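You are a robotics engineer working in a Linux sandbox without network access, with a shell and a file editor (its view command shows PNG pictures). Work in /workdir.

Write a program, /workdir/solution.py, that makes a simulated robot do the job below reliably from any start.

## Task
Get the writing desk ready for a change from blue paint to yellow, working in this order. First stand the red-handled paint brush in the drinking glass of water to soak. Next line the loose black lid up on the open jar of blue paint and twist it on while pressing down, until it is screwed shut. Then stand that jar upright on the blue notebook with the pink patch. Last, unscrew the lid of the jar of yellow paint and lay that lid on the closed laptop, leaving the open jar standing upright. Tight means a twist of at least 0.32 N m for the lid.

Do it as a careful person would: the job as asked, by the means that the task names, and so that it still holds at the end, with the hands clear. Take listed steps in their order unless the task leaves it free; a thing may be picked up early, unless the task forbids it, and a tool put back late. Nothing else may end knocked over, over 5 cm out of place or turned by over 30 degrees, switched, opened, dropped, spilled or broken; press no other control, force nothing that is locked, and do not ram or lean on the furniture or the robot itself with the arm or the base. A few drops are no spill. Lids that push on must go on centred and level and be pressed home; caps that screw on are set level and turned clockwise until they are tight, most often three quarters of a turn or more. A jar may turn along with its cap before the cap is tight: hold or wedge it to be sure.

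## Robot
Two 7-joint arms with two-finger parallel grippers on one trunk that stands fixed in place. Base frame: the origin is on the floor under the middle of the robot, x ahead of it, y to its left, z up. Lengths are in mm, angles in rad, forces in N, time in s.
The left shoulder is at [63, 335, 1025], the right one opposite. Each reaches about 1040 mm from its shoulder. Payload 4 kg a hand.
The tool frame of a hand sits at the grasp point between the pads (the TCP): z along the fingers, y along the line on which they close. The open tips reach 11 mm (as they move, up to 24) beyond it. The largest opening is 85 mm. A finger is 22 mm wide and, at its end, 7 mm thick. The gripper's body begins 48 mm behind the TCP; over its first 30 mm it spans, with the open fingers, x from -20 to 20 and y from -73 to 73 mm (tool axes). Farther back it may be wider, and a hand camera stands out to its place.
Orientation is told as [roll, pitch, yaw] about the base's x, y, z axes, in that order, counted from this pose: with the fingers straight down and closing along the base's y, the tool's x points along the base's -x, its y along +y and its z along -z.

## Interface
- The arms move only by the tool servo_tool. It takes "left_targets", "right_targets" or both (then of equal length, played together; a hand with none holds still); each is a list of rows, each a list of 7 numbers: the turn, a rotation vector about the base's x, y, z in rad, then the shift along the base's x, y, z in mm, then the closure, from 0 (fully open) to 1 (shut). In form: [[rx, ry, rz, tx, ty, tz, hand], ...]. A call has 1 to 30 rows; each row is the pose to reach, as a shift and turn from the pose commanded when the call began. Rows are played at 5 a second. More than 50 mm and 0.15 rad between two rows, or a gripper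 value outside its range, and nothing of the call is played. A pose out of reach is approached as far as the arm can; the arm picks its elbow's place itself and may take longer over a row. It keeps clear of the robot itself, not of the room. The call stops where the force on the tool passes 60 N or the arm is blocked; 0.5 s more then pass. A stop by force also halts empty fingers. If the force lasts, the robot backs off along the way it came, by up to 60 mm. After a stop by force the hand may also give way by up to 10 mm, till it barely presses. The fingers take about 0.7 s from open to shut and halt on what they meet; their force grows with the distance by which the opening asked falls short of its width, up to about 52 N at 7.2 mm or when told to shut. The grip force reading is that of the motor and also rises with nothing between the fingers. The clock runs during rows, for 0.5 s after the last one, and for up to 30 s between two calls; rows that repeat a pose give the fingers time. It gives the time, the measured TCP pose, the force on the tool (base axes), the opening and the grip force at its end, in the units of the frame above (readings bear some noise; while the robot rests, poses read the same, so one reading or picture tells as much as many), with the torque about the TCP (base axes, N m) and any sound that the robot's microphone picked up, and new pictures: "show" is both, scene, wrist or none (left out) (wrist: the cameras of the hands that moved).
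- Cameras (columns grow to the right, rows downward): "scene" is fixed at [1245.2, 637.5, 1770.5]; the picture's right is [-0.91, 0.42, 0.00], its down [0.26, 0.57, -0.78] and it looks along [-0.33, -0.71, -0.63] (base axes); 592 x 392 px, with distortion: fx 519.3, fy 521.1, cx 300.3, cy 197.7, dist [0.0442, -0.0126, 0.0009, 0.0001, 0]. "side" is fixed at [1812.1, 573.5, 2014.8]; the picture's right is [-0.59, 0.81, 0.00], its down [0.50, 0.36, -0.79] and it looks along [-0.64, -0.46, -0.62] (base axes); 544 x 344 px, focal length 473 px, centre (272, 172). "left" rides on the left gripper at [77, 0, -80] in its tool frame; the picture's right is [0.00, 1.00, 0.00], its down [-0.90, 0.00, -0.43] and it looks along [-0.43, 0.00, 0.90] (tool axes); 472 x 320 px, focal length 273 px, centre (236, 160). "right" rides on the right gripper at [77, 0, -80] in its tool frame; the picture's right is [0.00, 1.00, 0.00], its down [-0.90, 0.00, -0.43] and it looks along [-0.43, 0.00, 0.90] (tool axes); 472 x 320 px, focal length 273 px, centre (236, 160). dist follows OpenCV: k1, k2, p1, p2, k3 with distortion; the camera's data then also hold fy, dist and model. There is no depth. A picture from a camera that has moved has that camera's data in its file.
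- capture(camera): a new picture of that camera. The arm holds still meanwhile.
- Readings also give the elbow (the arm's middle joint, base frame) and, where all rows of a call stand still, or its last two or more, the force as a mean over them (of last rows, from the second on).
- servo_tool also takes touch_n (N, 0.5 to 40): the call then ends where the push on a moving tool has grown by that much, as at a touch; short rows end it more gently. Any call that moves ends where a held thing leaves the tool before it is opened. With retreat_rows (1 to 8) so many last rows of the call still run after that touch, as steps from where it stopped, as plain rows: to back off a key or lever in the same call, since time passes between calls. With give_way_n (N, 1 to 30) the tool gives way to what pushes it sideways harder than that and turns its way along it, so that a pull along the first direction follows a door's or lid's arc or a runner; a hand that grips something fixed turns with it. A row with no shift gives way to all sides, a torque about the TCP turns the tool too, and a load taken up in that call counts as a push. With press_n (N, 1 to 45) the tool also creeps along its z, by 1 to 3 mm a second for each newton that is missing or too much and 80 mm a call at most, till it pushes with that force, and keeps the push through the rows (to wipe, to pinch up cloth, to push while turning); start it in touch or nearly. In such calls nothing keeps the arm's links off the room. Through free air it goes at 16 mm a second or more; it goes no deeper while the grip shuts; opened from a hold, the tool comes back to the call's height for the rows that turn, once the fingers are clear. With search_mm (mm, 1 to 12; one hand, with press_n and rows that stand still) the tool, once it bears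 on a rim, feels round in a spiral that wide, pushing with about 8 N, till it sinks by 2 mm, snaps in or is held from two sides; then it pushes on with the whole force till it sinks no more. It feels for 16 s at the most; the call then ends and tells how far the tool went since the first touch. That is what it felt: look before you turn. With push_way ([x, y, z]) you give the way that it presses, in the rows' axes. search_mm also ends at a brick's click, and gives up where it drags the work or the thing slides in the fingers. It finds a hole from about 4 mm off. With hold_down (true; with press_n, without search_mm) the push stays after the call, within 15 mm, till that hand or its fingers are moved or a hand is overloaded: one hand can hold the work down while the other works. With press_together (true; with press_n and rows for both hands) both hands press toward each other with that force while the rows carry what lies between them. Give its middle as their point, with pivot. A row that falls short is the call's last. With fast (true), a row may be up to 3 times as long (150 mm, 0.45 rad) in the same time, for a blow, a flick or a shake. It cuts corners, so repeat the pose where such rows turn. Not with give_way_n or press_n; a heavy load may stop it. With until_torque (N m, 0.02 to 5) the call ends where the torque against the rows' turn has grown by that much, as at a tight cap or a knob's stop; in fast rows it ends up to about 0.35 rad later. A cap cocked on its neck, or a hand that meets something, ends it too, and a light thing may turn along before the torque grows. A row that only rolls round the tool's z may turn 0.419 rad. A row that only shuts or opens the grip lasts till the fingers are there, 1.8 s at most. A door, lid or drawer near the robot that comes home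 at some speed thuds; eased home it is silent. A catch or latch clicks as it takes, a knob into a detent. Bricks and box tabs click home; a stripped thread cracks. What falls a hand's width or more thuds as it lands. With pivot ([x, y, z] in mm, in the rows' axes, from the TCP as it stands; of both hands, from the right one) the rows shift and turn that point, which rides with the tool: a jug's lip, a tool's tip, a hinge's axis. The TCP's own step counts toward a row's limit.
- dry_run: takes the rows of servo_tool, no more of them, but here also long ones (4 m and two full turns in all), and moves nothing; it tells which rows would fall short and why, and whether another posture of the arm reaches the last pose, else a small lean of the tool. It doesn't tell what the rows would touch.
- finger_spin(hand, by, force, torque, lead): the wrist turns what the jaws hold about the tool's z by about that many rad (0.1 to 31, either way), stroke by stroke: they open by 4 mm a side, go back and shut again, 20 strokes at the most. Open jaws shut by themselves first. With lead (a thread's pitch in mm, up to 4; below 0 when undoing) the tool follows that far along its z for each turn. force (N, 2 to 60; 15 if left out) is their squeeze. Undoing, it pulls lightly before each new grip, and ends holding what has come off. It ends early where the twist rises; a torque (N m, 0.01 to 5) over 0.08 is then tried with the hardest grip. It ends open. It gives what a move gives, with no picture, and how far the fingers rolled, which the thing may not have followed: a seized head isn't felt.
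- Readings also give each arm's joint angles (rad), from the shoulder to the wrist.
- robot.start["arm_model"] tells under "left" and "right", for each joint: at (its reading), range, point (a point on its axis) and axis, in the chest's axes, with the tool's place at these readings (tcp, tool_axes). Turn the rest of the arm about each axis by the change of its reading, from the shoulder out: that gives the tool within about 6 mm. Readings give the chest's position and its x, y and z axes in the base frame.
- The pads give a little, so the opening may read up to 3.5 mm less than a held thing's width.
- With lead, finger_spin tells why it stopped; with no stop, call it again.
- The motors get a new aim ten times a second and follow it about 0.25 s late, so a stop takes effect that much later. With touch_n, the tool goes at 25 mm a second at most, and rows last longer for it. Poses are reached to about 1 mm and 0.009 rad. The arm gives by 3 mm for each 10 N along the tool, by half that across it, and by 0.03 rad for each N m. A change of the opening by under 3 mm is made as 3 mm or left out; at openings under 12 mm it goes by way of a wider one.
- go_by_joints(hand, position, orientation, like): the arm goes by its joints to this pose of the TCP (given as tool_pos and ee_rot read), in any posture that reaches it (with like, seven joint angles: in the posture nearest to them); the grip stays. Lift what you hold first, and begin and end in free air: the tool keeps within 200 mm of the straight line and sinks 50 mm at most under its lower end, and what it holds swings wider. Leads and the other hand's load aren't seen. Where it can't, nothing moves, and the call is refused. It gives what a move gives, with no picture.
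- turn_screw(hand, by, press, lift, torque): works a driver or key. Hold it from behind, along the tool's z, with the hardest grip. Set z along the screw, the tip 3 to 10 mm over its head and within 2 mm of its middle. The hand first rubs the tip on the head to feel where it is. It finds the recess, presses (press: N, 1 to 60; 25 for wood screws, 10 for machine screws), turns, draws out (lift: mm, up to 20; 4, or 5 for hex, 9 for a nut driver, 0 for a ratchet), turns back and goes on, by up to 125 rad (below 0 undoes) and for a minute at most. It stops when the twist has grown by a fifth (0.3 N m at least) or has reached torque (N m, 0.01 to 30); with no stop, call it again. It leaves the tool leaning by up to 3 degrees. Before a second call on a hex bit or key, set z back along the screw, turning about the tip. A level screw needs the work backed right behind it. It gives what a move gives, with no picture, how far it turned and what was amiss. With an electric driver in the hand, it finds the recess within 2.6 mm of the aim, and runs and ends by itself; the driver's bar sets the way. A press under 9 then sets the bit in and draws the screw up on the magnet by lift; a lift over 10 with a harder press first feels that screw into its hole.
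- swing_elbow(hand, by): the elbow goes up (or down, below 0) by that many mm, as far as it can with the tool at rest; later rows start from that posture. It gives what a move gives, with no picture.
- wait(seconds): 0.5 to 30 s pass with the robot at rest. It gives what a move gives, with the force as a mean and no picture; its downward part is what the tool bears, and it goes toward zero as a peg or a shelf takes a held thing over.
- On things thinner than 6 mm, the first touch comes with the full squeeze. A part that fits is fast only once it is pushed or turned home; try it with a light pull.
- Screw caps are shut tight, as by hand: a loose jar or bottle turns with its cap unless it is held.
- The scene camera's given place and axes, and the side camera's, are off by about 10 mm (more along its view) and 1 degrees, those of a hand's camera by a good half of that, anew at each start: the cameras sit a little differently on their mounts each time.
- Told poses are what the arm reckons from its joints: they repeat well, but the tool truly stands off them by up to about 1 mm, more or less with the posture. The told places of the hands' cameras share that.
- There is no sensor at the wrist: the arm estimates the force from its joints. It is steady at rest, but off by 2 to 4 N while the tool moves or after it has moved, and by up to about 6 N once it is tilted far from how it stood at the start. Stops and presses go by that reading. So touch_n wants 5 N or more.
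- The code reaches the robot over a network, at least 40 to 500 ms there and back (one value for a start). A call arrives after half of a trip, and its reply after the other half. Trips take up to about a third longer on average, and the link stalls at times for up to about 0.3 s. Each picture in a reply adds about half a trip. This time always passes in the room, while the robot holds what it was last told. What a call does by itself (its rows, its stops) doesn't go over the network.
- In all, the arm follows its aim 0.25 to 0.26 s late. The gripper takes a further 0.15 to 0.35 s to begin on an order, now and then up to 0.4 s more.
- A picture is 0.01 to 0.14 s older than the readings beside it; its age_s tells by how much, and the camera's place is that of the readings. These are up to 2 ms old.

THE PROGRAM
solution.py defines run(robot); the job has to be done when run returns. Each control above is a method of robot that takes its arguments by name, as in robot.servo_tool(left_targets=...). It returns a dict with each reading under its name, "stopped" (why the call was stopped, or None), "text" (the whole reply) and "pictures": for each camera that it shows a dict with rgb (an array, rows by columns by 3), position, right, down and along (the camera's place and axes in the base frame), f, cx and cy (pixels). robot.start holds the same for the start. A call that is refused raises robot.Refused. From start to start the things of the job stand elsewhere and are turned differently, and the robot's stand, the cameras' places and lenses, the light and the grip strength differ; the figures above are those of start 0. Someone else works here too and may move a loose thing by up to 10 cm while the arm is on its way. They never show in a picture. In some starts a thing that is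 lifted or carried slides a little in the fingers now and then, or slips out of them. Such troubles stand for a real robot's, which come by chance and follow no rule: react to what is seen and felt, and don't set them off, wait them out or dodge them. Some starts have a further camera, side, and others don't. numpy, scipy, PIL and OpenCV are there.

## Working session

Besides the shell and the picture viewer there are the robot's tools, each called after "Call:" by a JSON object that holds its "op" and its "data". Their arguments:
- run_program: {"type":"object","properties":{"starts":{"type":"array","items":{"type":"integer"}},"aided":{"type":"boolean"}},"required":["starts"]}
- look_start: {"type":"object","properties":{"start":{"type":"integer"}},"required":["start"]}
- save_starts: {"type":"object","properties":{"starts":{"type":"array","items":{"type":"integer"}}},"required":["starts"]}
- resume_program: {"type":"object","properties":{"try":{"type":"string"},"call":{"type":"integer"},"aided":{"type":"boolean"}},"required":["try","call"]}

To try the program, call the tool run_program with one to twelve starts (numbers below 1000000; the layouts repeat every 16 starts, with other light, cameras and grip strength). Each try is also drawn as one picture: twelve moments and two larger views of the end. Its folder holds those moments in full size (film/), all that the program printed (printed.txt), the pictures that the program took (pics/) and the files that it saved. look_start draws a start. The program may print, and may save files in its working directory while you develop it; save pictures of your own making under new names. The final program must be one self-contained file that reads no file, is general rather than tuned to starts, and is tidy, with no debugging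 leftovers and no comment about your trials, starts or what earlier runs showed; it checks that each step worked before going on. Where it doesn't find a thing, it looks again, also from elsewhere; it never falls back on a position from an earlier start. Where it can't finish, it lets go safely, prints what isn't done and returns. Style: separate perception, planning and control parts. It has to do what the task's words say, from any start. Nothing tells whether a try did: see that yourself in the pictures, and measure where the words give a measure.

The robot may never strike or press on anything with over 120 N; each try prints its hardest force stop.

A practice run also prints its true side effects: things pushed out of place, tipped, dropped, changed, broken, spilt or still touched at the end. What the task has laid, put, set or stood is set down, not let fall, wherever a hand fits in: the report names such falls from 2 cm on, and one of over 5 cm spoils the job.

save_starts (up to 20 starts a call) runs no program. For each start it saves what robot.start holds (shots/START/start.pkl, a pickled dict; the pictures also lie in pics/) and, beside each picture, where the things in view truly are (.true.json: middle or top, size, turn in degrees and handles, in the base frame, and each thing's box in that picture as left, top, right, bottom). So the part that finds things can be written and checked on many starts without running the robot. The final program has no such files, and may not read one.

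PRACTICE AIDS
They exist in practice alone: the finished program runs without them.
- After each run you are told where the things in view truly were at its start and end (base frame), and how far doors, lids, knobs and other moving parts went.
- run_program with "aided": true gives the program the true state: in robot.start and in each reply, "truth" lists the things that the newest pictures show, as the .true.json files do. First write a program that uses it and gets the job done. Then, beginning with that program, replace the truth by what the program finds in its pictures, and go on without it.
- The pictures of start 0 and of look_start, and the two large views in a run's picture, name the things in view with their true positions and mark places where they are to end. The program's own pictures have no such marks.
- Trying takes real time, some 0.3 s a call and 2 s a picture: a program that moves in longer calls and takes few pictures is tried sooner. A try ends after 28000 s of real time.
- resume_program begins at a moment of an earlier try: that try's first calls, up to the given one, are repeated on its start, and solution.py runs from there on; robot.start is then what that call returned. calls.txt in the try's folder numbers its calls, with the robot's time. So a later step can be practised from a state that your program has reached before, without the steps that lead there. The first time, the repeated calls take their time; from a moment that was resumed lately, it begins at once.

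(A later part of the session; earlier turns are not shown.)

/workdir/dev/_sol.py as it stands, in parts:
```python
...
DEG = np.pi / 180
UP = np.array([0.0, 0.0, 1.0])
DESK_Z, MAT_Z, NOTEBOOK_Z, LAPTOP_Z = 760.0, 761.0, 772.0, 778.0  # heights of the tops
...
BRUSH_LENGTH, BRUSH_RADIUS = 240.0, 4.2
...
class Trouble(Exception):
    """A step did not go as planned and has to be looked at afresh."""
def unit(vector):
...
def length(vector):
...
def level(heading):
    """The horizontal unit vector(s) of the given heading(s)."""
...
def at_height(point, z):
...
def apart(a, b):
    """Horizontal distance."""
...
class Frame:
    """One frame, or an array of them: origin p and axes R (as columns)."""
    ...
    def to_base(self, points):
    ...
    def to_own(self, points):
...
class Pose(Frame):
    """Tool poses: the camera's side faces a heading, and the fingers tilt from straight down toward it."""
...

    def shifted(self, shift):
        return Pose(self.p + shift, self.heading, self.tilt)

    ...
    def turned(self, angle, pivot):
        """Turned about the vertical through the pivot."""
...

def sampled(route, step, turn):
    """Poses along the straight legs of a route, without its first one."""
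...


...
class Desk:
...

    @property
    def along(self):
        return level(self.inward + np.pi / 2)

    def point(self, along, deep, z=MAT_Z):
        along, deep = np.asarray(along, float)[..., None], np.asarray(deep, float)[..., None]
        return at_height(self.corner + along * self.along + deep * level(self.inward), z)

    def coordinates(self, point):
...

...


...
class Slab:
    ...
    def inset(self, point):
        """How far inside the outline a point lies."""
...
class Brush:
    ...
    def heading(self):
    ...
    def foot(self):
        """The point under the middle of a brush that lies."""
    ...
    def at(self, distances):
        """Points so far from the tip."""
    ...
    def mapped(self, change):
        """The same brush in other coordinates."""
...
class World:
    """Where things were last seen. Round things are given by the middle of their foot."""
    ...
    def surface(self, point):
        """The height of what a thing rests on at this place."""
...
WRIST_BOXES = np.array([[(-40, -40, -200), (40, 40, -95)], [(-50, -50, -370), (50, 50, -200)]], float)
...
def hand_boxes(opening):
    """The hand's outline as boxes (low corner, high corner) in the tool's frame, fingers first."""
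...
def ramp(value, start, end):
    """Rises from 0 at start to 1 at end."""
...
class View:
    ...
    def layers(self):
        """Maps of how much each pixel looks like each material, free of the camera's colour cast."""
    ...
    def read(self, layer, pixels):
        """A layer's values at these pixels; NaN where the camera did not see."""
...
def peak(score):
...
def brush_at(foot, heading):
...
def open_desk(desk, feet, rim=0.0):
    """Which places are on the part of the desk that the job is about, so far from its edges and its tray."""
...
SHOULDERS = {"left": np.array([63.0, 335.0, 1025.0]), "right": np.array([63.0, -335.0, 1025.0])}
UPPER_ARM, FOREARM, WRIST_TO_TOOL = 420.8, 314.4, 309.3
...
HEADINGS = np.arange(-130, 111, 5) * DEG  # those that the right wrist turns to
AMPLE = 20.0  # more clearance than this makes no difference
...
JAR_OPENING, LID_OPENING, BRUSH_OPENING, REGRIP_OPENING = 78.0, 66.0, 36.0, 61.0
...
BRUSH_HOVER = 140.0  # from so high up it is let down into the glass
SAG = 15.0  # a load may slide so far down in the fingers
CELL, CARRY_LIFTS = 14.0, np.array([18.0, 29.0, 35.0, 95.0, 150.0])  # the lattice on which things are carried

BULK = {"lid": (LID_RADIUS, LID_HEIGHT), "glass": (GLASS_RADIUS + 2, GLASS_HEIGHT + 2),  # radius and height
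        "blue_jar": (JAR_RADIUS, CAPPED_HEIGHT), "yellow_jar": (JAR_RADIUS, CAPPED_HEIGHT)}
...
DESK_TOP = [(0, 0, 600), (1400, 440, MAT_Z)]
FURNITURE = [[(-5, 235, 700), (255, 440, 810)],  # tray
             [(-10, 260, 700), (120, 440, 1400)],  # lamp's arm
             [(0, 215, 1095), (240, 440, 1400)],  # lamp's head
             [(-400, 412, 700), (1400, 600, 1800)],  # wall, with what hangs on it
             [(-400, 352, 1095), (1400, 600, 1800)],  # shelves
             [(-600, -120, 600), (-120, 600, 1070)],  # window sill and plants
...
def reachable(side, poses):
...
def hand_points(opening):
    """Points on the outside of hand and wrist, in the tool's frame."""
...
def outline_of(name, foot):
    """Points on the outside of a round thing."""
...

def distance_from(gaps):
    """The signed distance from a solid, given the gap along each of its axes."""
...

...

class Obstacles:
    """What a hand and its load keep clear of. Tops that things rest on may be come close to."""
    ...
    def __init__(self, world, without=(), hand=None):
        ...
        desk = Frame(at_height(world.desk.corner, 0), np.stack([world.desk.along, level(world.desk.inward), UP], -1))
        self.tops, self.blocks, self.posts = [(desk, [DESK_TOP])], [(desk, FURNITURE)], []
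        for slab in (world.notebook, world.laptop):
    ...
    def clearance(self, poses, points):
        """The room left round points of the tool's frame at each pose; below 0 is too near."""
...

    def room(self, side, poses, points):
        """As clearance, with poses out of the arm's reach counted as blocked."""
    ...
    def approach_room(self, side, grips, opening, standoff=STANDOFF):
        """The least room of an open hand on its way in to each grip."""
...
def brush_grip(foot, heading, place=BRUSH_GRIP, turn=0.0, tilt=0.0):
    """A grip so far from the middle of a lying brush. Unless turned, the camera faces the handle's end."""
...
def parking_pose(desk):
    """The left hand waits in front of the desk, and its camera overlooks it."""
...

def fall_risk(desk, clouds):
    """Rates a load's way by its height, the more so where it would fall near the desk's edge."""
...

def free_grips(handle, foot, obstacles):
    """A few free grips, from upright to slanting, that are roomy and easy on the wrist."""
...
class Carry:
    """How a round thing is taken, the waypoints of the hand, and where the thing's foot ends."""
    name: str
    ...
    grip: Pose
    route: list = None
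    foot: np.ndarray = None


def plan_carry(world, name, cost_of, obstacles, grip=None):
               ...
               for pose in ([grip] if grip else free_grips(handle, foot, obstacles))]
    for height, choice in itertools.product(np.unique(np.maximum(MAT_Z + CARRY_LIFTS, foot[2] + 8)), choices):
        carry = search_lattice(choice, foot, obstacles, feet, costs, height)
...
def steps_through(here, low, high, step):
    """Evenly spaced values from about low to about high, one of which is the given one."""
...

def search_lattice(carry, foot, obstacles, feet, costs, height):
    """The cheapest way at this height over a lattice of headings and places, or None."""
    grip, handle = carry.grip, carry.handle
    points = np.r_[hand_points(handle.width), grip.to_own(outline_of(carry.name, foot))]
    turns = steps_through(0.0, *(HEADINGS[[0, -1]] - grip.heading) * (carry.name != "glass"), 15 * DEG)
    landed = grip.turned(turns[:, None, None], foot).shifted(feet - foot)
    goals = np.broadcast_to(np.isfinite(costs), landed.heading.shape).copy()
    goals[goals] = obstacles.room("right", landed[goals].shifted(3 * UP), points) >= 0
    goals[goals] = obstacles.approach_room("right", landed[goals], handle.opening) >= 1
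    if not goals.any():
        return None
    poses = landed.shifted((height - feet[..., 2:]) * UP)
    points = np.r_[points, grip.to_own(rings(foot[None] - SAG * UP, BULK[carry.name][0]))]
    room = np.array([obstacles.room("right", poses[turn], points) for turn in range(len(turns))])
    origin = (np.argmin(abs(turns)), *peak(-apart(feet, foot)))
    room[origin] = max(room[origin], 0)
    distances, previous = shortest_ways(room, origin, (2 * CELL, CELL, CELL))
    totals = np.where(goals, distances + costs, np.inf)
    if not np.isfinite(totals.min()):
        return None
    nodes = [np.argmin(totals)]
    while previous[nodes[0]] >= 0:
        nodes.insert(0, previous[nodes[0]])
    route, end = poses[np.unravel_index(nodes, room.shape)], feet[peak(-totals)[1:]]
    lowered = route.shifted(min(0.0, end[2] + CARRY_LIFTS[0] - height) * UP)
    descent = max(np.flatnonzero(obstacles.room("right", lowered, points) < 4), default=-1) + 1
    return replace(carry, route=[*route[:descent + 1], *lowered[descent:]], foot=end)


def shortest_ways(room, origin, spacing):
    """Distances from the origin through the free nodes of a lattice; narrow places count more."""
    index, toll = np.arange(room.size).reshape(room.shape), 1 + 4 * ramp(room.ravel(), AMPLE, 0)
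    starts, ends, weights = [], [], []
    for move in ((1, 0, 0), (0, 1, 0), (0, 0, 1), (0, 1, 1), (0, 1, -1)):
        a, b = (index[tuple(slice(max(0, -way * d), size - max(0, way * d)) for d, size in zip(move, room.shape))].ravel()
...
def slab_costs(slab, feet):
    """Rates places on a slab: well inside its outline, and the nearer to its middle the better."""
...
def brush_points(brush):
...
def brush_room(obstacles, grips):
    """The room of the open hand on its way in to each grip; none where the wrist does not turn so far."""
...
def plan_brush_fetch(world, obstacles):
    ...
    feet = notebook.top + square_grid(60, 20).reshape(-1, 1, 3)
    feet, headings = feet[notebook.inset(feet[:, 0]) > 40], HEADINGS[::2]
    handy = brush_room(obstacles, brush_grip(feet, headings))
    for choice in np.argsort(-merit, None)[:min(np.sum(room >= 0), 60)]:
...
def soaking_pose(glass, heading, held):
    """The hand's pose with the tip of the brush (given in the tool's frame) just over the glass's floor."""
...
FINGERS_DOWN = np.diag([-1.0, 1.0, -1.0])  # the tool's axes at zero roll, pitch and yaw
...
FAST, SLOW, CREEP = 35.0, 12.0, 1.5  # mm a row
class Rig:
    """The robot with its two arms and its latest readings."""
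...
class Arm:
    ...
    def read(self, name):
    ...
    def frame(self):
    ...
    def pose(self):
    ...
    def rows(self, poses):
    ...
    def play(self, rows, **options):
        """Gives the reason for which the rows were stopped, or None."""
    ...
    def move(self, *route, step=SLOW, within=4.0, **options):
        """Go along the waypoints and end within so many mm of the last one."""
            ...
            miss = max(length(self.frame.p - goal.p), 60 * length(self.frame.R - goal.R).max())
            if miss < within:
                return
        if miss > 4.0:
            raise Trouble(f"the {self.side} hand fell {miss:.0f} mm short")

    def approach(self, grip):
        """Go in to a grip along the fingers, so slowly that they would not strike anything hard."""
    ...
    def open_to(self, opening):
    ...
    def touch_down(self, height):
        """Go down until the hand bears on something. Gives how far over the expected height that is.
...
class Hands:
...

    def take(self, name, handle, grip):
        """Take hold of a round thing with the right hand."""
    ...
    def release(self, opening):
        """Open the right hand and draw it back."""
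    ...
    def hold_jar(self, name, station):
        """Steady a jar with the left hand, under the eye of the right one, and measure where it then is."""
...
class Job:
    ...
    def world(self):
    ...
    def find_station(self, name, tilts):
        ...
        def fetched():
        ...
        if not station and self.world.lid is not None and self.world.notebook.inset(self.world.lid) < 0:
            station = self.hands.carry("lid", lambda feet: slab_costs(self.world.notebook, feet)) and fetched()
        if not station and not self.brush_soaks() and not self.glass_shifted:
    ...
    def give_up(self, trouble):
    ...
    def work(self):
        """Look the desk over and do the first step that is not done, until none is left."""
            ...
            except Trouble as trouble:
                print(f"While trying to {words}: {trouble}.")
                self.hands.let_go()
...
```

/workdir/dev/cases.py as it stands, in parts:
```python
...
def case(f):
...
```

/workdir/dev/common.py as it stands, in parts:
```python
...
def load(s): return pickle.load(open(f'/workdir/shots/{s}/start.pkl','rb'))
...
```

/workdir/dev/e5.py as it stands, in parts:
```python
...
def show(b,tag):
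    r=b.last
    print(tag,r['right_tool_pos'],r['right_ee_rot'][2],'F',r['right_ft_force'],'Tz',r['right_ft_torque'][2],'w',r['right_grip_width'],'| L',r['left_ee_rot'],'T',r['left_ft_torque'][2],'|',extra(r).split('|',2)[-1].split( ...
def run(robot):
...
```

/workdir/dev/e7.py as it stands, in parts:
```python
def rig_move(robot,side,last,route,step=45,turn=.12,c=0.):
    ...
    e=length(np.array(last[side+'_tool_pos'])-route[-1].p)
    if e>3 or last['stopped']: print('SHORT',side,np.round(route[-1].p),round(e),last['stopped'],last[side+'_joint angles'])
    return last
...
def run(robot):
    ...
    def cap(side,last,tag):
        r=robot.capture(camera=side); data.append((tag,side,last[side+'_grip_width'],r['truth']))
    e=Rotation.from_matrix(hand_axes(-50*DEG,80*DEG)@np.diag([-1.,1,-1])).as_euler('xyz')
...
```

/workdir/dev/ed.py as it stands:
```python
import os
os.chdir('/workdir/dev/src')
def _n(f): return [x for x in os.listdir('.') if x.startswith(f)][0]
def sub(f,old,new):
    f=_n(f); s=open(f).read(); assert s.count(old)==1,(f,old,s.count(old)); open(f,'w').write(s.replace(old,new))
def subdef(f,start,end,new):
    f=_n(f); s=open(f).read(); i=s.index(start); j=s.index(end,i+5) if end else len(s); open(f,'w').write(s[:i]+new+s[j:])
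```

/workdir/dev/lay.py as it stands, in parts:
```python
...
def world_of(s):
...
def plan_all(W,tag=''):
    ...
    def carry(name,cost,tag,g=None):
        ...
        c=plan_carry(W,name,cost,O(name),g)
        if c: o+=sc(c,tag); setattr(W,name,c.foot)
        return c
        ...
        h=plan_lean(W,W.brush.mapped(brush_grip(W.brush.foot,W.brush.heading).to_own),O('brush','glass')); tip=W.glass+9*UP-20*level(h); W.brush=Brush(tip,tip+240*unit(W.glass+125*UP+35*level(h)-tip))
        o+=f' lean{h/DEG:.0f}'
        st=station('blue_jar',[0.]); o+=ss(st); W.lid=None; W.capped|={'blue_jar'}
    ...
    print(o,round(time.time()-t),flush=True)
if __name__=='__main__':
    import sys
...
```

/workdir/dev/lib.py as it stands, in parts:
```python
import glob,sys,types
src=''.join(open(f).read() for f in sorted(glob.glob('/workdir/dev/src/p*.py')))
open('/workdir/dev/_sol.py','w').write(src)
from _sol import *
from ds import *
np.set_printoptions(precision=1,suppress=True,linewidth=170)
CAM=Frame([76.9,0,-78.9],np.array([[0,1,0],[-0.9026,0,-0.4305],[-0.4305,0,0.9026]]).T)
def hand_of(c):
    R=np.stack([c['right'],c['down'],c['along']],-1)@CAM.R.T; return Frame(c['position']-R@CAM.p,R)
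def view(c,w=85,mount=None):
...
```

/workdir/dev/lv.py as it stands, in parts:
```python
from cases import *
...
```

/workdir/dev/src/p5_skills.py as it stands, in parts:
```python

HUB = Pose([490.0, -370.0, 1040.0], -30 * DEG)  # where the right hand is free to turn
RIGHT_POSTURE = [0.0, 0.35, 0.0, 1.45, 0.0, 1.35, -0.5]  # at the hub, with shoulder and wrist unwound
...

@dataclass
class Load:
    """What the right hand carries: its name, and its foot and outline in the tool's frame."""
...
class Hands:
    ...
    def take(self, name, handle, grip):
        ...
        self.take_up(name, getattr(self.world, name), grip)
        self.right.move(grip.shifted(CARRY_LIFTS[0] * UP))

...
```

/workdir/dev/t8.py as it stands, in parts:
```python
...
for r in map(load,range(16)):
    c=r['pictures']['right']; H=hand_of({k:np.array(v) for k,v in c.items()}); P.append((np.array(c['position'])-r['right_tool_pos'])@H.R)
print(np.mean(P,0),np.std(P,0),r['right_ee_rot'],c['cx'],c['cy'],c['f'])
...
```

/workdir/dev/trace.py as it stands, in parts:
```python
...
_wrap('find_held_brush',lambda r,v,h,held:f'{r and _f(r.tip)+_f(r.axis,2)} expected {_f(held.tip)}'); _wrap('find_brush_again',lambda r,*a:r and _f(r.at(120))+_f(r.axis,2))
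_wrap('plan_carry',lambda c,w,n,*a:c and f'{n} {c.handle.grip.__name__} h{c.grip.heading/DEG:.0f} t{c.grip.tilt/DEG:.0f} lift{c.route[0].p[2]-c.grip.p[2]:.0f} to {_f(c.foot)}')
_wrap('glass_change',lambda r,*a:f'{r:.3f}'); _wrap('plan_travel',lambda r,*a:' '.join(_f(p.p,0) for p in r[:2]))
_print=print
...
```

View /workdir/view/a.png

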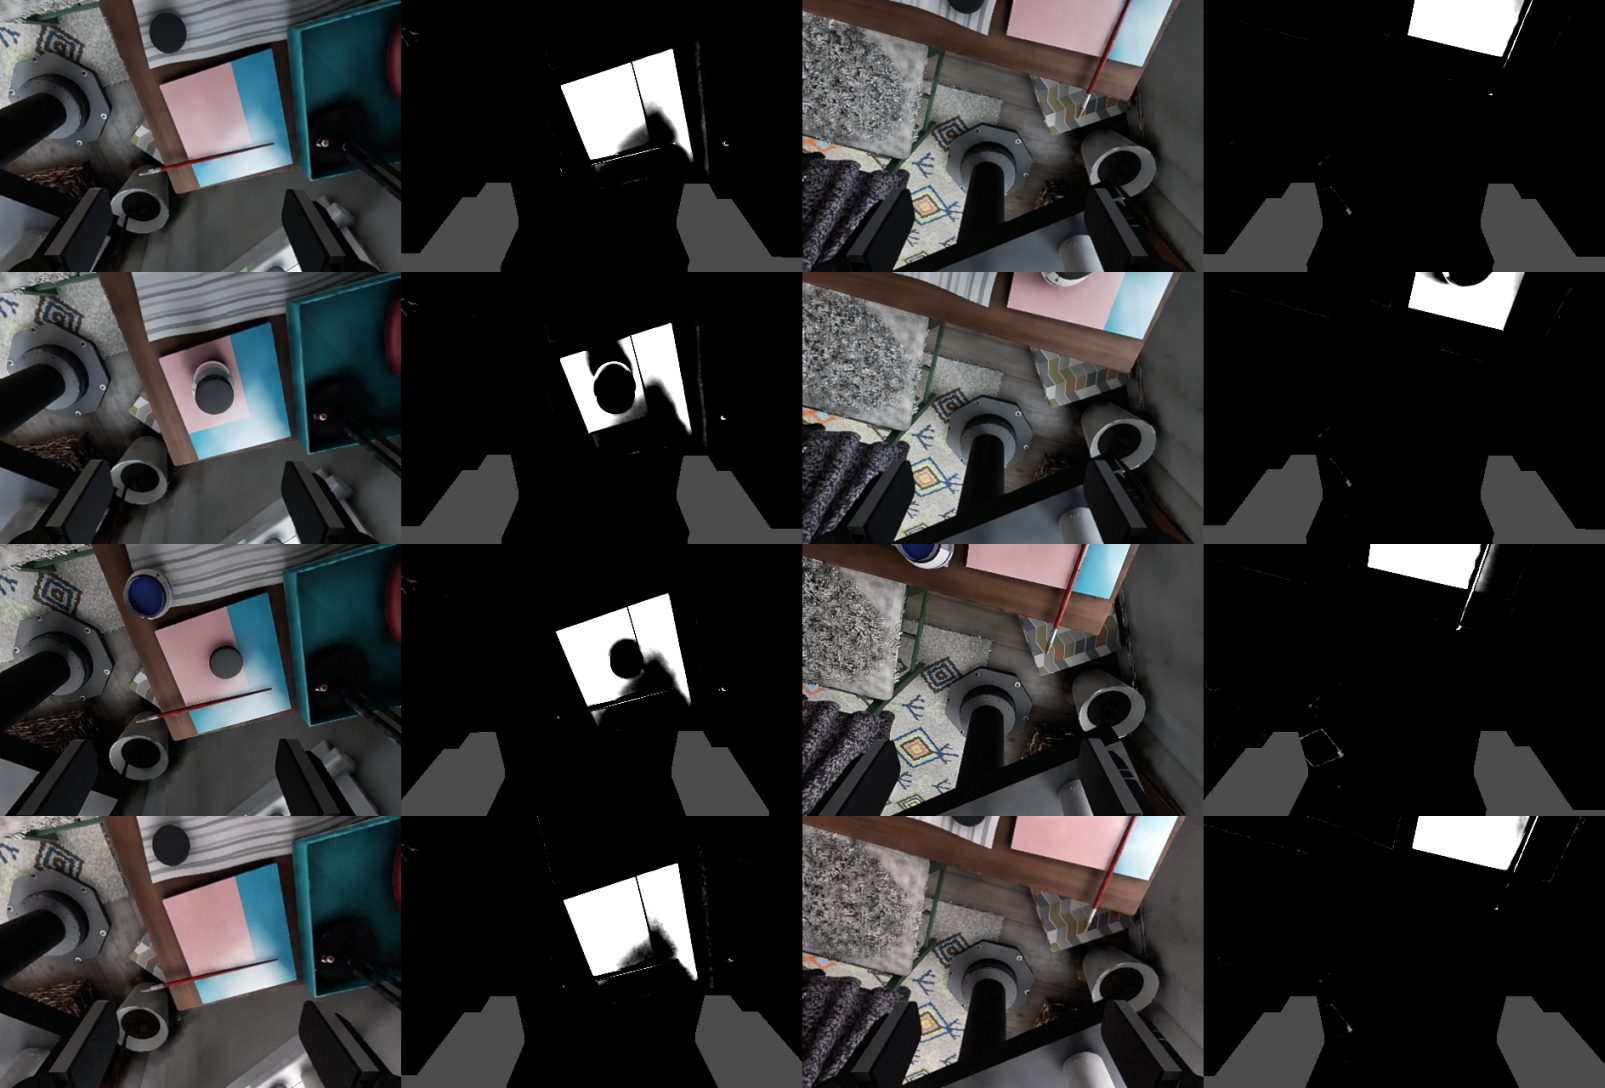

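```bash
cd /workdir/dev; python3 - <<'E'
from ed import *
subdef('p1','def sampled(route, step, turn):','@dataclass\nclass Desk','''def pose_at(knots):
    return Pose(knots[..., :3], knots[..., 3], knots[..., 4])


def sampled(route, step, turn):
    """Poses along the straight legs of a route, without its first one."""
    knots, legs = [pose.knot for pose in route], []
    for a, b in zip(knots, knots[1:]):
        count = int(np.ceil(max(length((b - a)[:3]) / step, length((b - a)[3:]) / turn, 0.5)))
        legs.append(np.linspace(a, b, count + 1)[1:])
    return pose_at(np.concatenate(legs))


''')
sub('p1','''    def shifted(self, shift):
        return Pose(''','''    @property
    def knot(self):
        """Place, heading and tilt as five numbers."""
        return np.concatenate([self.p, self.heading[..., None], self.tilt[..., None]], -1)

    def shifted(self, shift):
        return Pose(''')
subdef('p3','def fall_risk(','def free_grips(','''def travel_stops(start, goal, desk):
    """Knots by way of which a hand may travel: the two ends, places beside them, and a scatter between."""
    shifts = np.array([rise * UP + along * desk.along + deep * level(desk.inward) for rise in (0, 45, 120)
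                       for along, deep in ((0, 0), (-70, 0), (70, 0), (0, -70), (0, 35), (0, -160))])
    beside = [end.shifted(shifts[1:]).knot for end in (start, goal)]
    random = np.random.default_rng(0)
    shares = random.uniform(-0.3, 1.3, (150, 3)).clip(0, 1)[:, [0, 0, 0, 1, 2]]
    scatter = start.knot + shares * (goal.knot - start.knot) + random.uniform(-130, 130, (150, 5)) * (1, 1, 1, 0, 0)
    return np.vstack([start.knot, goal.knot, *beside, scatter])


def leg_costs(knots, desk, load):
    """Rates the legs between all knots by their lengths. A load is best kept low and well over the desk."""
    runs = knots[None] - knots[:, None]
    lengths = 30 + length(runs * (1, 1, 1, 150, 150))
    if load is None:
        return lengths
    clouds = pose_at(knots[:, None] + np.array([0.15, 0.5, 0.85])[:, None, None, None] * runs).to_base(load[::6])
    inside = np.minimum(*desk.coordinates(clouds)).min(-1)
    risks = (clouds[..., 2].mean(-1) - MAT_Z).clip(0) * (0.01 + 0.15 * ramp(inside, 90, -40))
    return lengths * (1 + risks.mean(0))


def cheapest_way(costs, free):
    """The cheapest chain of free legs from node 0 to node 1, or None. Legs are checked only as needed."""
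    costs, free = costs.copy(), lru_cache(maxsize=None)(free)
    for _ in range(600):
        previous, way = dijkstra(costs, indices=0, return_predecessors=True)[1], [1]
        while previous[way[0]] >= 0:
            way.insert(0, previous[way[0]])
        blocked = [leg for leg in zip(way, way[1:]) if not free(*sorted(leg))]
        if not blocked:
            return way if way[0] == 0 else None
        for a, b in blocked:
            costs[a, b] = costs[b, a] = 0
    return None


def plan_travel(side, start, goal, obstacles, points, load=None):
    """Waypoints of a short way, roomier away from its ends. Hand and load are points in the tool's frame."""
    def room_at(poses):
        parts = [(poses, points)] if load is None else [(poses, np.r_[points, load]), (poses.shifted(-SAG * UP), load)]
        return np.stack([obstacles.clearance(*part) for part in parts], -1)

    def fit(poses):
        needed = np.min([np.minimum(room + growth * length(poses.p - end)[:, None], most) for end, room in ends], 0)
        within = reachable(side, poses) | (length(poses.p - start.p) < 25)
        return within & np.all(room_at(poses) >= needed - 0.5, -1)

    ends, stops = [(end.p, room_at(end)) for end in (start, goal)], travel_stops(start, goal, obstacles.desk)
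    for growth, most in ((0.1, AMPLE), (0.05, 8.0), (0.0, 0.0))[load is not None:]:
        knots = np.r_[stops[:2], stops[2:][fit(pose_at(stops[2:]))][:80]]
        way = cheapest_way(leg_costs(knots, obstacles.desk, load),
                           lambda a, b: fit(sampled(pose_at(knots[[a, b]]), 12, 0.08)).all())
        if way:
            return pose_at(knots[way[1:]])
    raise Trouble(f"there is no free way for the {side} hand")


''')
sub('p3','''SAG = 15.0  # a load may slide so far down in the fingers
CELL, CARRY_LIFTS = 14.0, np.array([18.0, 29.0, 35.0, 95.0, 150.0])  # the lattice on which things are carried
''','''SAG = 21.0  # a load may slide so far down in the fingers before that is felt
CRUISING = {MAT_Z: 773.0, NOTEBOOK_Z: 796.0, LAPTOP_Z: 802.0}  # at these heights a load comes onto each top
CELL, HEIGHTS = 14.0, [*CRUISING.values(), 862.0, 918.0]  # the lattice on which things are carried
''')
sub('p3','np.unique(np.maximum(MAT_Z + CARRY_LIFTS, foot[2] + 8))','np.unique(np.maximum(HEIGHTS, foot[2] + 8))')
subdef('p3','def search_lattice(','def shortest_ways(','''def search_lattice(carry, foot, obstacles, feet, costs, height):
    """The cheapest way at this height over a lattice of headings and places, or None."""
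    grip, handle = carry.grip, carry.handle

    def points(height):
        sagged = foot - np.clip(height - MAT_Z - 3, 0, SAG) * UP
        return np.r_[hand_points(handle.width), grip.to_own(np.r_[outline_of(carry.name, foot), outline_of(carry.name, sagged)[:12]])]

    turns = steps_through(0.0, *(HEADINGS[[0, -1]] - grip.heading) * (carry.name != "glass"), 15 * DEG)
    landed = grip.turned(turns[:, None, None], foot).shifted(feet - foot)
    goals = np.broadcast_to(np.isfinite(costs), landed.heading.shape).copy()
    goals[goals] = obstacles.room("right", landed[goals].shifted(3 * UP), points(MAT_Z)) >= 0
    goals[goals] = obstacles.approach_room("right", landed[goals], handle.opening) >= 1
    if not goals.any():
        return None
    poses = landed.shifted((height - feet[..., 2:]) * UP)
    room = np.array([obstacles.room("right", poses[turn], points(height)) for turn in range(len(turns))])
    origin = (np.argmin(abs(turns)), *peak(-apart(feet, foot)))
    room[origin] = max(room[origin], 0)
    distances, previous = shortest_ways(room, origin, (2 * CELL, CELL, CELL))
    totals = np.where(goals, distances + costs, np.inf)
    if not np.isfinite(totals.min()):
        return None
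    nodes = [np.argmin(totals)]
    while previous[nodes[0]] >= 0:
        nodes.insert(0, previous[nodes[0]])
    route, end = poses[np.unravel_index(nodes, room.shape)], feet[peak(-totals)[1:]]
    low = min(height, CRUISING[end[2]])
    lowered = route.shifted((low - height) * UP)
    descent = max(np.flatnonzero(obstacles.room("right", lowered[:-1], points(low)) < 4), default=-1) + 1
    return replace(carry, route=[*route[:descent + 1], *lowered[descent:]], foot=end)


''')
sub('p5','HUB = Pose([490.0, -370.0, 1040.0], -30 * DEG)','HUB = Pose([520.0, -355.0, 1030.0], -30 * DEG)')
sub('p5','self.right.move(grip.shifted(CARRY_LIFTS[0] * UP))','self.right.move(grip.shifted((CRUISING[MAT_Z] - MAT_Z) * UP))')
E
sed -n '/def carry/,/def hold_jar/p' src/p5_skills.py; python3 vant.py "[]" | tail -5; python3 -c "
from vant import *
print(slope(HUB)); print([Obstacles(World(D)).clearance(Pose(HUB.p,np.arange(-180,0,15)*DEG),hand_points(85)).min() for D in desks.values()])"
```

```text
    def carry(self, name, cost_of):
        """Set a round thing down at a place that cost_of rates well. Tells whether there was one."""
        if self.load:
            setattr(self.world, name, self.right.frame.to_base(self.load.foot))
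        carry = plan_carry(self.world, name, cost_of, self.obstacles(self.right, name), self.load and self.right.pose)
        if carry is None:
            return False
        height = carry.grip.p[2] + carry.foot[2] - getattr(self.world, name)[2]
        if not self.load:
            self.take(name, carry.handle, carry.grip)
        self.right.move(self.right.pose.shifted((carry.route[0].p[2] - self.right.pose.p[2]) * UP), *carry.route[1:],
                        carry.route[-1].shifted((height + CARRY_LIFTS[0] - carry.route[-1].p[2]) * UP))
        self.right.touch_down(height)
        setattr(self.world, name, carry.foot)
        self.release(carry.handle.opening)
        return True

    def hold_jar(self, name, station):

(490, -370, 1040) (np.float64(72.88641065889341), np.float64(537.330894328625))
(540, -370, 1030) (np.float64(65.91250225461677), np.float64(572.3097849941062))
(550, -350, 1030) (np.float64(64.69536011536343), np.float64(579.8090116581494))
(560, -370, 1030) (np.float64(63.181215503191694), np.float64(589.0827531001056))
(np.float64(68.70690330017365), np.float64(555.007648595945))
[np.float64(20.0), np.float64(20.0), np.float64(20.0), np.float64(18.037582397460938)]
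```

```bash
cd /workdir/dev; python3 - <<'E'
from ed import *
subdef('p5','        height = carry.grip.p[2] + carry.foot[2]','    def hold_jar(','''        if not self.load:
            self.take(name, carry.handle, carry.grip)
        arrived = self.right.bring(self.right.pose.shifted((carry.route[0].p[2] - self.right.pose.p[2]) * UP), *carry.route[1:])
        foot = self.right.frame.to_base(self.load.foot)
        setattr(self.world, name, at_height(foot, self.world.surface(foot)))
        if self.right.holding:
            self.right.touch_down(self.right.pose.p[2] - foot[2] + self.world.surface(foot))
        self.release(carry.handle.opening)
        if not arrived:
            raise Trouble(f"the {name.replace('_', ' ')} has slipped")
        return True

''')
sub('p4','''            if miss < within:
                return
''','''            if miss < within:
                return
            if length(self.read("ft_force")) > 15:
                break
''')
sub('p4','''    def approach(self, grip):''','''    def bring(self, *route):
        """Take a load along the waypoints, a short way at a time. Tells whether it stayed put in the fingers."""
        width, poses = self.opening, sampled([self.pose, *route], SLOW, 0.1)
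        for first in range(0, len(poses.p), 4):
            part = poses[first:first + 4]
            if self.play(self.rows(part)) or abs(self.opening - width) > 2 or length(self.frame.p - part.p[-1]) > 6:
                return False
        return True

    def approach(self, grip):''')
sub('p3','''    route: list = None
    foot: np.ndarray = None
''','''    route: list = None
''')
sub('p3','''    """How a round thing is taken, the waypoints of the hand, and where the thing's foot ends."""''','''    """How a round thing is taken, and the waypoints of the hand."""''')
sub('p3','''    route, end = poses[np.unravel_index(nodes, room.shape)], feet[peak(-totals)[1:]]
    low = min(height, CRUISING[end[2]])
''','''    route, low = poses[np.unravel_index(nodes, room.shape)], min(height, CRUISING[feet[peak(-totals)[1:]][2]])
''')
sub('p3',''', *lowered[descent:]], foot=end)''',''', *lowered[descent:]])''')
sub('p5','''    def take(self, name, handle, grip):''','''    def take(self, name, handle, grip):''')
E
sed -i 's/ to {_f(c.foot)}/ to {_f(c.route[-1].p)}/' trace.py
sed -i "s/' '.join(_f(p.p,0) for p in r\[:2\])/' '.join(_f(p.p,0) for p in r)/" trace.py
cat > mock.py <<'E'
"""kinematic stand-in: python3 mock.py [-d] N...   (planning and job logic only; -d adds drops and moved things)"""
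from lay import *
import _sol, time, dataclasses
S=_sol
def mock(seed,disturb):
    r=np.random.default_rng(seed+1000); W0=world_of(seed); D=W0.desk; log=[]; st=dict(W=W0,turn=0.,pull=0,n=0,surveys=0,events=[])
    ab=lambda p:'(%d,%d)'%tuple(D.coordinates(p))
    class Robot:
        Refused=ZeroDivisionError
        start={'pictures':{'left':0,'right':0}}
        F={'left':Frame([543.2,-13.6,1064.3],FINGERS_DOWN),'right':Frame([414.3,-475.9,1098.],FINGERS_DOWN)}; w={'left':85.,'right':85.}; held={'left':0,'right':0}
        def rep(s):
            o={'stopped':None}
            for k,f in s.F.items(): o.update({k+'_tool_pos':f.p,k+'_ee_rot':Rotation.from_matrix(f.R@FINGERS_DOWN).as_euler('xyz'),k+'_grip_width':s.w[k],k+'_ft_force':np.zeros(3),k+'_joint angles':np.ones(7)})
            return o
        def servo_tool(s,left_targets=None,right_targets=None,**o):
            k='left' if left_targets else 'right'; rows=np.array(left_targets or right_targets); f=s.F[k]; st['n']+=1
            d=np.diff(np.r_[np.zeros((1,7)),rows],axis=0); assert len(rows)<=30 and length(d[:,3:6]).max()<=50 and length(d[:,:3]).max()<.2,(length(d[:,3:6]).max(),length(d[:,:3]).max())
            s.F[k]=f=Frame(f.p+rows[-1,3:6]+r.normal(0,.3,3)*(abs(rows[-1,:6]).max()>0),Rotation.from_rotvec(rows[-1,:3]).as_matrix()@f.R)
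            if length(f.p-WRIST_TO_TOOL*f.R[:,2]-SHOULDERS[k])>735: log.append('REACH')
            s.w[k]=85*(1-rows[-1,6]) if rows[-1,6]<1 else s.held[k]
            H=job.hands
            if disturb and k=='right' and H.load and s.held[k] and len(rows)>3 and len(st['events'])<2 and r.random()<.12*len(rows)/10:
                s.held[k]=s.w[k]=0; drop(H); return {**s.rep(),'stopped':'stopped: lost'}
            return s.rep()
        def go_by_joints(s,hand,position,orientation,like):
            s.F[hand]=Frame(position,Rotation.from_euler('xyz',orientation).as_matrix()@FINGERS_DOWN); return s.rep()
    def clear(W,name,p,R):
        return all(apart(p,getattr(W,n))>R+BULK[n][0]+2 for n in BULK if n!=name and getattr(W,n) is not None) and open_desk(D,p,R*.8) and all(abs(s.inset(p))>R for s in(W.notebook,W.laptop))
    def drop(H):
        W=H.world; n=H.load.name; f=H.right.frame
        for i in range(300):
            if n=='brush':
                m=f.to_base(H.load.points).mean(0)+r.normal(0,15+i,3); m=at_height(m,W.surface(m)); b=brush_at(m,H.right.pose.heading+r.normal(0,.5))
                if open_desk(D,m,30) and D.coordinates(b.at([0,240]))[1].max()<400 and all(apart(brush_points(b),getattr(W,k)).min()>BULK[k][0]+4 for k in BULK if getattr(W,k) is not None) and not (open_desk(D,b.at([240]))==0).any(): break
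            else:
                m=f.to_base(H.load.foot)+r.normal(0,(10 if n=='lid' else 2)+i/5,3); b=m=at_height(m,W.surface(m))
                if clear(W,n,m,BULK[n][0]): break
        st['fix']=(n,b); st['events'].append(1); log.append(f'DROP {n}{ab(m)}'+(f'h{b.heading/DEG:.0f}' if n=='brush' else ''))
    R=Robot(); R.start.update(R.rep()); job=Job(R)
    def things(views,before):
        W=st['W'] if st['surveys']==0 else before; st['surveys']+=1
        W=dataclasses.replace(W)
        if 'fix' in st: setattr(W,*st.pop('fix'))
        elif W.brush.standing and 'lean' not in st:
            st['lean']=h=W.brush.heading+r.normal(0,.2); tip=W.glass+9*UP-20*level(h); W.brush=Brush(tip,tip+240*unit(W.glass+125*UP+35*level(h)-tip)); log.append(f'lean{h/DEG:.0f}')
        if disturb and st['surveys']<4 and 'moved' not in st and r.random()<.3:
            n=r.choice([k for k in BULK if getattr(W,k) is not None and not(k=='glass' and W.brush.standing)])
            for i in range(100):
                p=getattr(W,n)+r.uniform(50,100)*level(r.uniform(0,7))
                if clear(W,n,p,BULK[n][0]+10) and W.surface(p)==p[2] and apart(brush_points(W.brush),p).min()>50: setattr(W,n,p); st['moved']=1; log.append(f'MOVED {n}{ab(p)}'); break
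        for n in BULK:
            if getattr(W,n) is not None: setattr(W,n,getattr(W,n)+r.normal(0,.5,3)*(1,1,0))
        return W
    class V:
        def __init__(s,*a): s.picture=s.blockers=None
    S.View=V; Rig.view=lambda *a:V(); Arm.look=lambda s:V(); S.calibrate=lambda *a:1; S.find_desk=lambda v:D; S.find_things=things
    S.find_again=lambda v,W,n,rad:getattr(W,n)+r.normal(0,.5,3)*(1,1,0); S.find_brush_again=lambda v,b:b; S.find_held_brush=lambda v,h,b:b; S.glass_change=lambda *a:0
    def grasp(s,width,tol=0): R.held[s.side]=width; s.open_to(0.)
    def down(s,h): s.play([[0,0,0,0,0,z,s.closure] for z in np.linspace(0,h-s.pose.p[2],3)]); return 0
    def twist(s,axis,angle,step,**o):
        if angle<0 and st['turn']+angle<-4.5: st['turn']=-4.5; return True
        st['turn']+=angle; tw(s,axis,angle,step); return False
    def creep(s,rise,**o):
        if st.get('pulled')!=st['surveys']: st['pulled']=st['surveys']; return True
        s.play([[0,0,0,0,0,rise,1]]); st['turn']=0; return False
    Arm.grasp=grasp; Arm.touch_down=down; Arm.twist=twist; Arm.creep=creep
    def pc(W,n,*a):
        c=PC(W,n,*a)
        if c: log.append(f'[{n[:4]} {c.handle.grip.__name__[:-5]} t{c.grip.tilt/DEG:.0f} z{c.route[0].p[2]-c.grip.p[2]:.0f}>{ab(c.route[-1].p)}]')
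        return c
    def pt(side,start,goal,*a):
        t=time.process_time()
        try: w=PT(side,start,goal,*a)
        except Trouble: log.append(f'NOWAY {side} {start.knot.round(1)} {goal.knot.round(1)}'); raise
        t=time.process_time()-t; L=length(np.diff(np.r_[[start.p],w.p],axis=0)).sum()-length(goal.p-start.p)
        if t>4 or L>300: log.append(f'(way {t:.0f}s +{L:.0f})')
        return w
    S.plan_carry=pc; S.plan_travel=pt; S.print=lambda s:log.append('<'+s.replace('While trying to ','')+'>')
    t=time.time()
    try: job.work(); log.append('DONE')
    except Trouble as e: job.give_up(e); log.append('FAILED')
    print(seed,'g'+ab(W0.glass),'b'+ab(W0.blue_jar),*log,f'{time.time()-t:.0f}s',flush=True)
PC,PT,tw=S.plan_carry,S.plan_travel,Arm.twist
if __name__=='__main__':
    for s in sys.argv[1:]:
        if s!='-d': mock(int(s),'-d' in sys.argv)
E
timeout 500 python3 mock.py 15
```

```text
15 g(342,271) b(378,125) [blue jar t0 z12>(378,83)] lean-54 [blue jar t0 z35>(124,114)] [lid lid t36 z22>(520,270)] DONE 68s
```

```bash
cd /workdir/dev; export OMP_NUM_THREADS=1 OPENBLAS_NUM_THREADS=1; python3 -m cProfile -o /tmp/p.prof mock.py 11; python3 -c "
import pstats; pstats.Stats('/tmp/p.prof').sort_stats('cumtime').print_stats(28)" | cut -c1-130 | tail -32
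```

```text
11 g(385,141) b(356,277) [blue jar t12 z41>(343,67)] [lid lid t8 z35>(125,123)] (way 2s +427) <Stopping: too many attempts have failed.> <Not done: stand the brush in the glass; screw the lid onto the blue jar; stand the blue jar on the notebook; lay the yellow jar's lid on the laptop.> FAILED 170s

   ncalls  tottime  percall  cumtime  percall filename:lineno(function)
    545/1    0.012    0.000  170.464  170.464 {built-in method builtins.exec}
        1    0.000    0.000  170.464  170.464 mock.py:1(<module>)
        1    0.000    0.000  169.620  169.620 mock.py:5(mock)
        1    0.000    0.000  169.614  169.614 /workdir/dev/_sol.py:1727(work)
     2442    0.732    0.000  165.444    0.068 /workdir/dev/_sol.py:788(clearance)
       16    0.001    0.000  160.000   10.000 /workdir/dev/_sol.py:1654(soak_brush)
     1249    0.107    0.000  153.801    0.123 /workdir/dev/_sol.py:796(room)
    14326   13.827    0.001  141.561    0.010 /workdir/dev/_sol.py:750(gaps_from)
     7326    3.256    0.000  122.558    0.017 /workdir/dev/_sol.py:791(<genexpr>)
   546617  119.941    0.000  119.941    0.000 {method 'reduce' of 'numpy.ufunc' objects}
        1    0.000    0.000  111.040  111.040 /workdir/dev/_sol.py:1637(find_station)
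        2    0.000    0.000  110.877   55.439 /workdir/dev/_sol.py:1444(carry)
        2    0.000    0.000  110.647   55.323 mock.py:68(pc)
        2    0.012    0.006  110.646   55.323 /workdir/dev/_sol.py:954(plan_carry)
       26    0.015    0.001  105.698    4.065 /workdir/dev/_sol.py:981(search_lattice)
        2    0.000    0.000   81.191   40.595 /workdir/dev/_sol.py:1639(fetched)
   116518    0.130    0.000   62.145    0.001 {method 'max' of 'numpy.ndarray' objects}
      211    0.013    0.000   51.674    0.245 /workdir/dev/_sol.py:803(approach_room)
       15    0.001    0.000   48.765    3.251 /workdir/dev/_sol.py:1550(fetch_brush)
   115302    0.127    0.000   48.757    0.000 {method 'min' of 'numpy.ndarray' objects}
       15    0.004    0.000   44.332    2.955 /workdir/dev/_sol.py:1120(plan_brush_fetch)
       61    0.002    0.000   44.084    0.723 /workdir/dev/_sol.py:1108(brush_room)
    86504    1.214    0.000   22.114    0.000 /workdir/dev/_sol.py:745(distance_from)
    12323   15.999    0.001   15.999    0.001 /workdir/dev/_sol.py:80(to_own)
      144    0.009    0.000   14.041    0.098 /workdir/dev/_sol.py:1353(travel)
      144    0.005    0.000   13.669    0.095 mock.py:72(pt)
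```

```bash
cd /workdir/dev; export OMP_NUM_THREADS=1 OPENBLAS_NUM_THREADS=1; python3 - <<'E'
from ed import *
subdef('p3','def distance_from(gaps):','class Obstacles:','''def clouds_in(frame, poses, points):
    """Points that ride with the tool, in a frame's coordinates: by pose, axis and point."""
    maps = np.concatenate([frame.R.T @ poses.R, frame.to_own(poses.p)[..., None]], -1).reshape(-1, 4)
    return (np.float32(maps) @ np.float32(np.c_[points, np.ones(len(points))]).T).reshape(-1, 3, len(points))


def gaps_from(clouds, boxes, rounded):
    """How near each cloud of points comes to some boxes, or to the upright cylinders that fill them."""
    gaps = np.full(len(clouds), 2 * AMPLE)
    spans = (clouds.min(2), clouds.max(2)), (clouds.min(0).T, clouds.max(0).T)
    for low, high in np.float32(boxes):
        near, which = (np.all((most > low - 2 * AMPLE) & (least < high + 2 * AMPLE), -1) for least, most in spans)
        offsets, half = abs(clouds[near].compress(which, 2) - (low + high)[:, None] / 2), (high - low)[:, None] / 2
        if rounded:
            offsets, half = np.stack([np.sqrt(np.square(offsets[:, :2]).sum(1)), offsets[:, 2]], 1), half[1:]
        beyond = offsets - half
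        distances = np.sqrt(np.square(beyond.clip(0)).sum(1)) + np.minimum(beyond.max(1), 0)
        gaps[near] = np.minimum(gaps[near], distances.min(1, initial=np.inf))
    return gaps


''')
subdef('p3','        self.tops, self.blocks, self.posts =','    def room(self, side','''        self.tops, self.blocks, posts = [(desk, [DESK_TOP], False)], [(desk, FURNITURE, False)], []
        for slab in (world.notebook, world.laptop):
            if slab is not None:
                half = np.array(slab.size) / 2 + self.MARGIN
                frame = Frame(slab.top, Rotation.from_rotvec(slab.heading * UP).as_matrix())
                self.tops.append((frame, [[(*-half, -30), (*half, 0)]], False))
        for name, (radius, height) in BULK.items():
            foot = getattr(world, name)
            if name not in without and foot is not None:
                posts.append((foot - (radius, radius, 0), foot + (radius, radius, height)))
        if "brush" not in without and world.brush is not None:
            start, size = (140, 16) if world.brush.standing else (0, 8)
            posts += [(point - size, point + size) for point in world.brush.at(np.arange(start, BRUSH_LENGTH + 1, 20))]
        self.blocks.append((Frame(np.zeros(3), np.eye(3)), posts, True))
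        if hand is not None:
            pose, opening = hand
            self.blocks.append((pose, np.r_[hand_boxes(opening), WRIST_BOXES], False))

    def clearance(self, poses, points):
        """The room left round points of the tool's frame at each pose; below 0 is too near."""
        room, above = (np.min([gaps_from(clouds_in(frame, poses, points), *shapes) for frame, *shapes in solids], 0) - margin
                       for solids, margin in ((self.blocks, self.MARGIN), (self.tops, self.TOP_MARGIN)))
        return np.where(above < 0, np.minimum(above, room), np.minimum(room, AMPLE)).reshape(poses.heading.shape)

''')
sub('p3','''@dataclass
class Station:''','''def parking_costs(world, feet):
    """Rates places on the notebook for a lid that is in the way; the hand needs room at the brush."""
    clear = apart(feet[..., None, :], brush_points(world.brush)).min(-1) > 75
    return np.where(clear & (world.notebook.inset(feet) > 32), -2 * world.notebook.inset(feet), np.inf)


@dataclass
class Station:''')
sub('p6','self.hands.carry("lid", lambda feet: slab_costs(self.world.notebook, feet)) and fetched()','self.hands.carry("lid", lambda feet: parking_costs(self.world, feet)) and fetched()')
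sub('p3','''feet[notebook.inset(feet[:, 0]) > 40], HEADINGS[::2]
    handy = brush_room(obstacles, brush_grip(feet, headings))''','''feet[notebook.inset(feet[:, 0]) > 40], HEADINGS[3:-3:2]
    handy = brush_room(obstacles, brush_grip(feet, headings)) - 5''')
E
sed -i "s/setattr(W,name,c.foot)/c.foot=c.grip.to_own(getattr(W,name)); c.foot=c.route[-1].to_base(c.foot); c.foot[2]=W.surface(c.foot); setattr(W,name,c.foot)/" lay.py
python3 -m cProfile -o /tmp/p.prof mock.py 11; python3 -c "
import pstats; pstats.Stats('/tmp/p.prof').sort_stats('tottime').print_stats(8)" | cut -c1-130 | tail -12
```

```text
11 g(385,141) b(356,277) [blue jar t12 z41>(343,67)] [lid lid t8 z35>(153,81)] lean-37 [blue jar t20 z35>(119,123)] [lid lid t30 z22>(672,88)] DONE 25s

   ncalls  tottime  percall  cumtime  percall filename:lineno(function)
   424652    7.274    0.000    7.274    0.000 {method 'reduce' of 'numpy.ufunc' objects}
    11230    5.879    0.001   18.430    0.002 /workdir/dev/_sol.py:751(gaps_from)
    11230    2.856    0.000    3.378    0.000 /workdir/dev/_sol.py:745(clouds_in)
    67524    2.208    0.000    2.208    0.000 {method 'compress' of 'numpy.ndarray' objects}
   201864    1.256    0.000    2.103    0.000 /workdir/dev/_sol.py:756(<genexpr>)
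     7971    0.442    0.000    1.692    0.000 /workdir/dev/_sol.py:87(__init__)
```

```bash
cd /workdir/dev; export OMP_NUM_THREADS=1 OPENBLAS_NUM_THREADS=1; (python3 mock.py 0 1 2 3 4 5 6 7 8 9 10 12 13 14 > /tmp/m1.txt 2>&1 &); grep -n "PRINT\|find_things" /workdir/runs/030_start2002/trace.txt | cut -c1-260; cat > t22.py <<'E'
from cases import *
c=case('/workdir/runs/030_start2002/survey02.pkl'); W=c['after']; D=W.desk
grip=brush_grip(W.brush.foot,W.brush.heading); held=W.brush.mapped(grip.to_own)
O=Obstacles(W,('brush','glass'),(parking_pose(D),85))
H=np.arange(-70,61,10)*DEG; P=soaking_pose(W.glass,H,held); pts=np.r_[hand_points(BRUSH_OPENING),brush_points(held)]
print(H/DEG)
for r in (0,70,140): print(O.room('right',P.shifted(r*UP),pts))
print(O.approach_room('right',P,BRUSH_OPENING))
print(D.coordinates(W.glass), W.laptop, W.notebook)
E
python3 t22.py
```

```text
32:   > find_things {'yellow_jar'} glass [768.6 -484.8 761.0] blue_jar [741.2 -309.4 761.0] yellow_jar [786.1 -234.3 761.0] lid [616.2 -387.4 761.0] brush [469.0 -530.2 776.2][0.73 -0.68 0.00] nb [562.2 -538.3 772.0] lap [1039.2 -143.2 778.0] 8.0s
65:   > find_things {'yellow_jar'} glass [758.0 -506.4 761.0] blue_jar [722.1 -290.8 761.0] yellow_jar [786.1 -234.3 761.0] lid [616.2 -387.1 761.0] brush [463.4 -532.9 765.2][0.71 -0.71 0.00] nb [570.2 -517.5 772.0] lap [1038.9 -143.2 778.0] 7.7s
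100:   > find_things {'yellow_jar'} glass [761.9 -504.3 761.0] blue_jar [721.8 -290.6 761.0] yellow_jar [786.1 -233.8 761.0] lid [616.2 -387.1 761.0] brush [575.6 -511.7 776.2][0.77 0.64 0.00] nb [563.1 -519.1 772.0] lap [1039.5 -143.2 778.0] 8.6s
101:PRINT While trying to stand the brush in the glass: there is no room for the hand at the glass.
117:   > find_things {'yellow_jar'} glass [767.6 -502.3 761.0] blue_jar [722.1 -290.8 761.0] yellow_jar [786.1 -234.3 761.0] lid [616.2 -387.1 761.0] brush [575.8 -511.7 776.2][0.77 0.64 0.00] nb [564.1 -519.1 772.0] lap [1039.2 -143.2 778.0] 8.0s
118:PRINT While trying to stand the brush in the glass: there is no room for the hand at the glass.
134:   > find_things {'yellow_jar'} glass [761.2 -505.4 761.0] blue_jar [722.1 -290.6 761.0] yellow_jar [786.1 -234.0 761.0] lid [616.0 -387.4 761.0] brush [575.4 -511.8 776.2][0.77 0.64 0.00] nb [569.2 -519.1 772.0] lap [1039.2 -143.2 778.0] 7.8s
135:PRINT While trying to stand the brush in the glass: there is no room for the hand at the glass.
151:   > find_things {'yellow_jar'} glass [767.6 -486.8 761.0] blue_jar [722.3 -291.3 761.0] yellow_jar [785.8 -234.3 761.0] lid [616.2 -387.4 761.0] brush [575.5 -512.2 776.2][0.77 0.64 0.00] nb [562.8 -520.1 772.0] lap [1038.9 -143.6 778.0] 7.9s
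171:PRINT While looking the desk over: there is no free way for the right hand.
173:PRINT Stopping: there is no free way for the right hand.
174:PRINT Not done: screw the lid onto the blue jar; stand the blue jar on the notebook; lay the yellow jar's lid on the laptop.
[-70. -60. -50. -40. -30. -20. -10.   0.  10.  20.  30.  40.  50.  60.]
[ 20.   20.   20.   20.   20.   16.3  11.8  11.5   5.6   5.6  -4.6 -38.1 -68.  -69.3]
[ 20.   20.   20.   20.   16.9   5.8  -5.6 -21.9 -39.2 -48.5 -59.1 -64.4 -68.  -69.3]
[ -14.2  -17.   -17.9  -20.2  -23.9  -33.7  -34.6  -39.9  -39.9  -55.1  -69.4  -87.7 -102.3 -102.8]
[ 20.   20.   20.   20.   20.   16.3  11.8   7.9   1.6  -7.1 -17.7 -38.3 -68.9 -69.7]
(np.float64(293.332738110422), np.float64(263.7071067811866)) Slab(top=array([1038.9, -143.2,  778. ]), heading=np.float64(0.3063052837250048), size=(310.0, 220.0)) Slab(top=array([ 570.2, -517.5,  772. ]), heading=np.float64(2.230530784048753), size=(200.0, 170.0))
```

```bash
cd /workdir/dev; python3 - <<'E'
from cases import *
c=case('/workdir/runs/030_start2002/survey02.pkl'); rows=[]
for L in ('rgb','tint'):
    rows.append([v.picture['rgb'][...,::-1] if L=='rgb' else cv2.cvtColor(np.uint8(np.nan_to_num(v.layers[L],nan=.3)*255),cv2.COLOR_GRAY2BGR) for v in c['views'][2:6]])
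cv2.imwrite('/workdir/view/a.png',cv2.resize(np.vstack([np.hstack(r) for r in rows]),None,fx=.9,fy=.9,interpolation=cv2.INTER_AREA))
E
```

```text
(no output)
```

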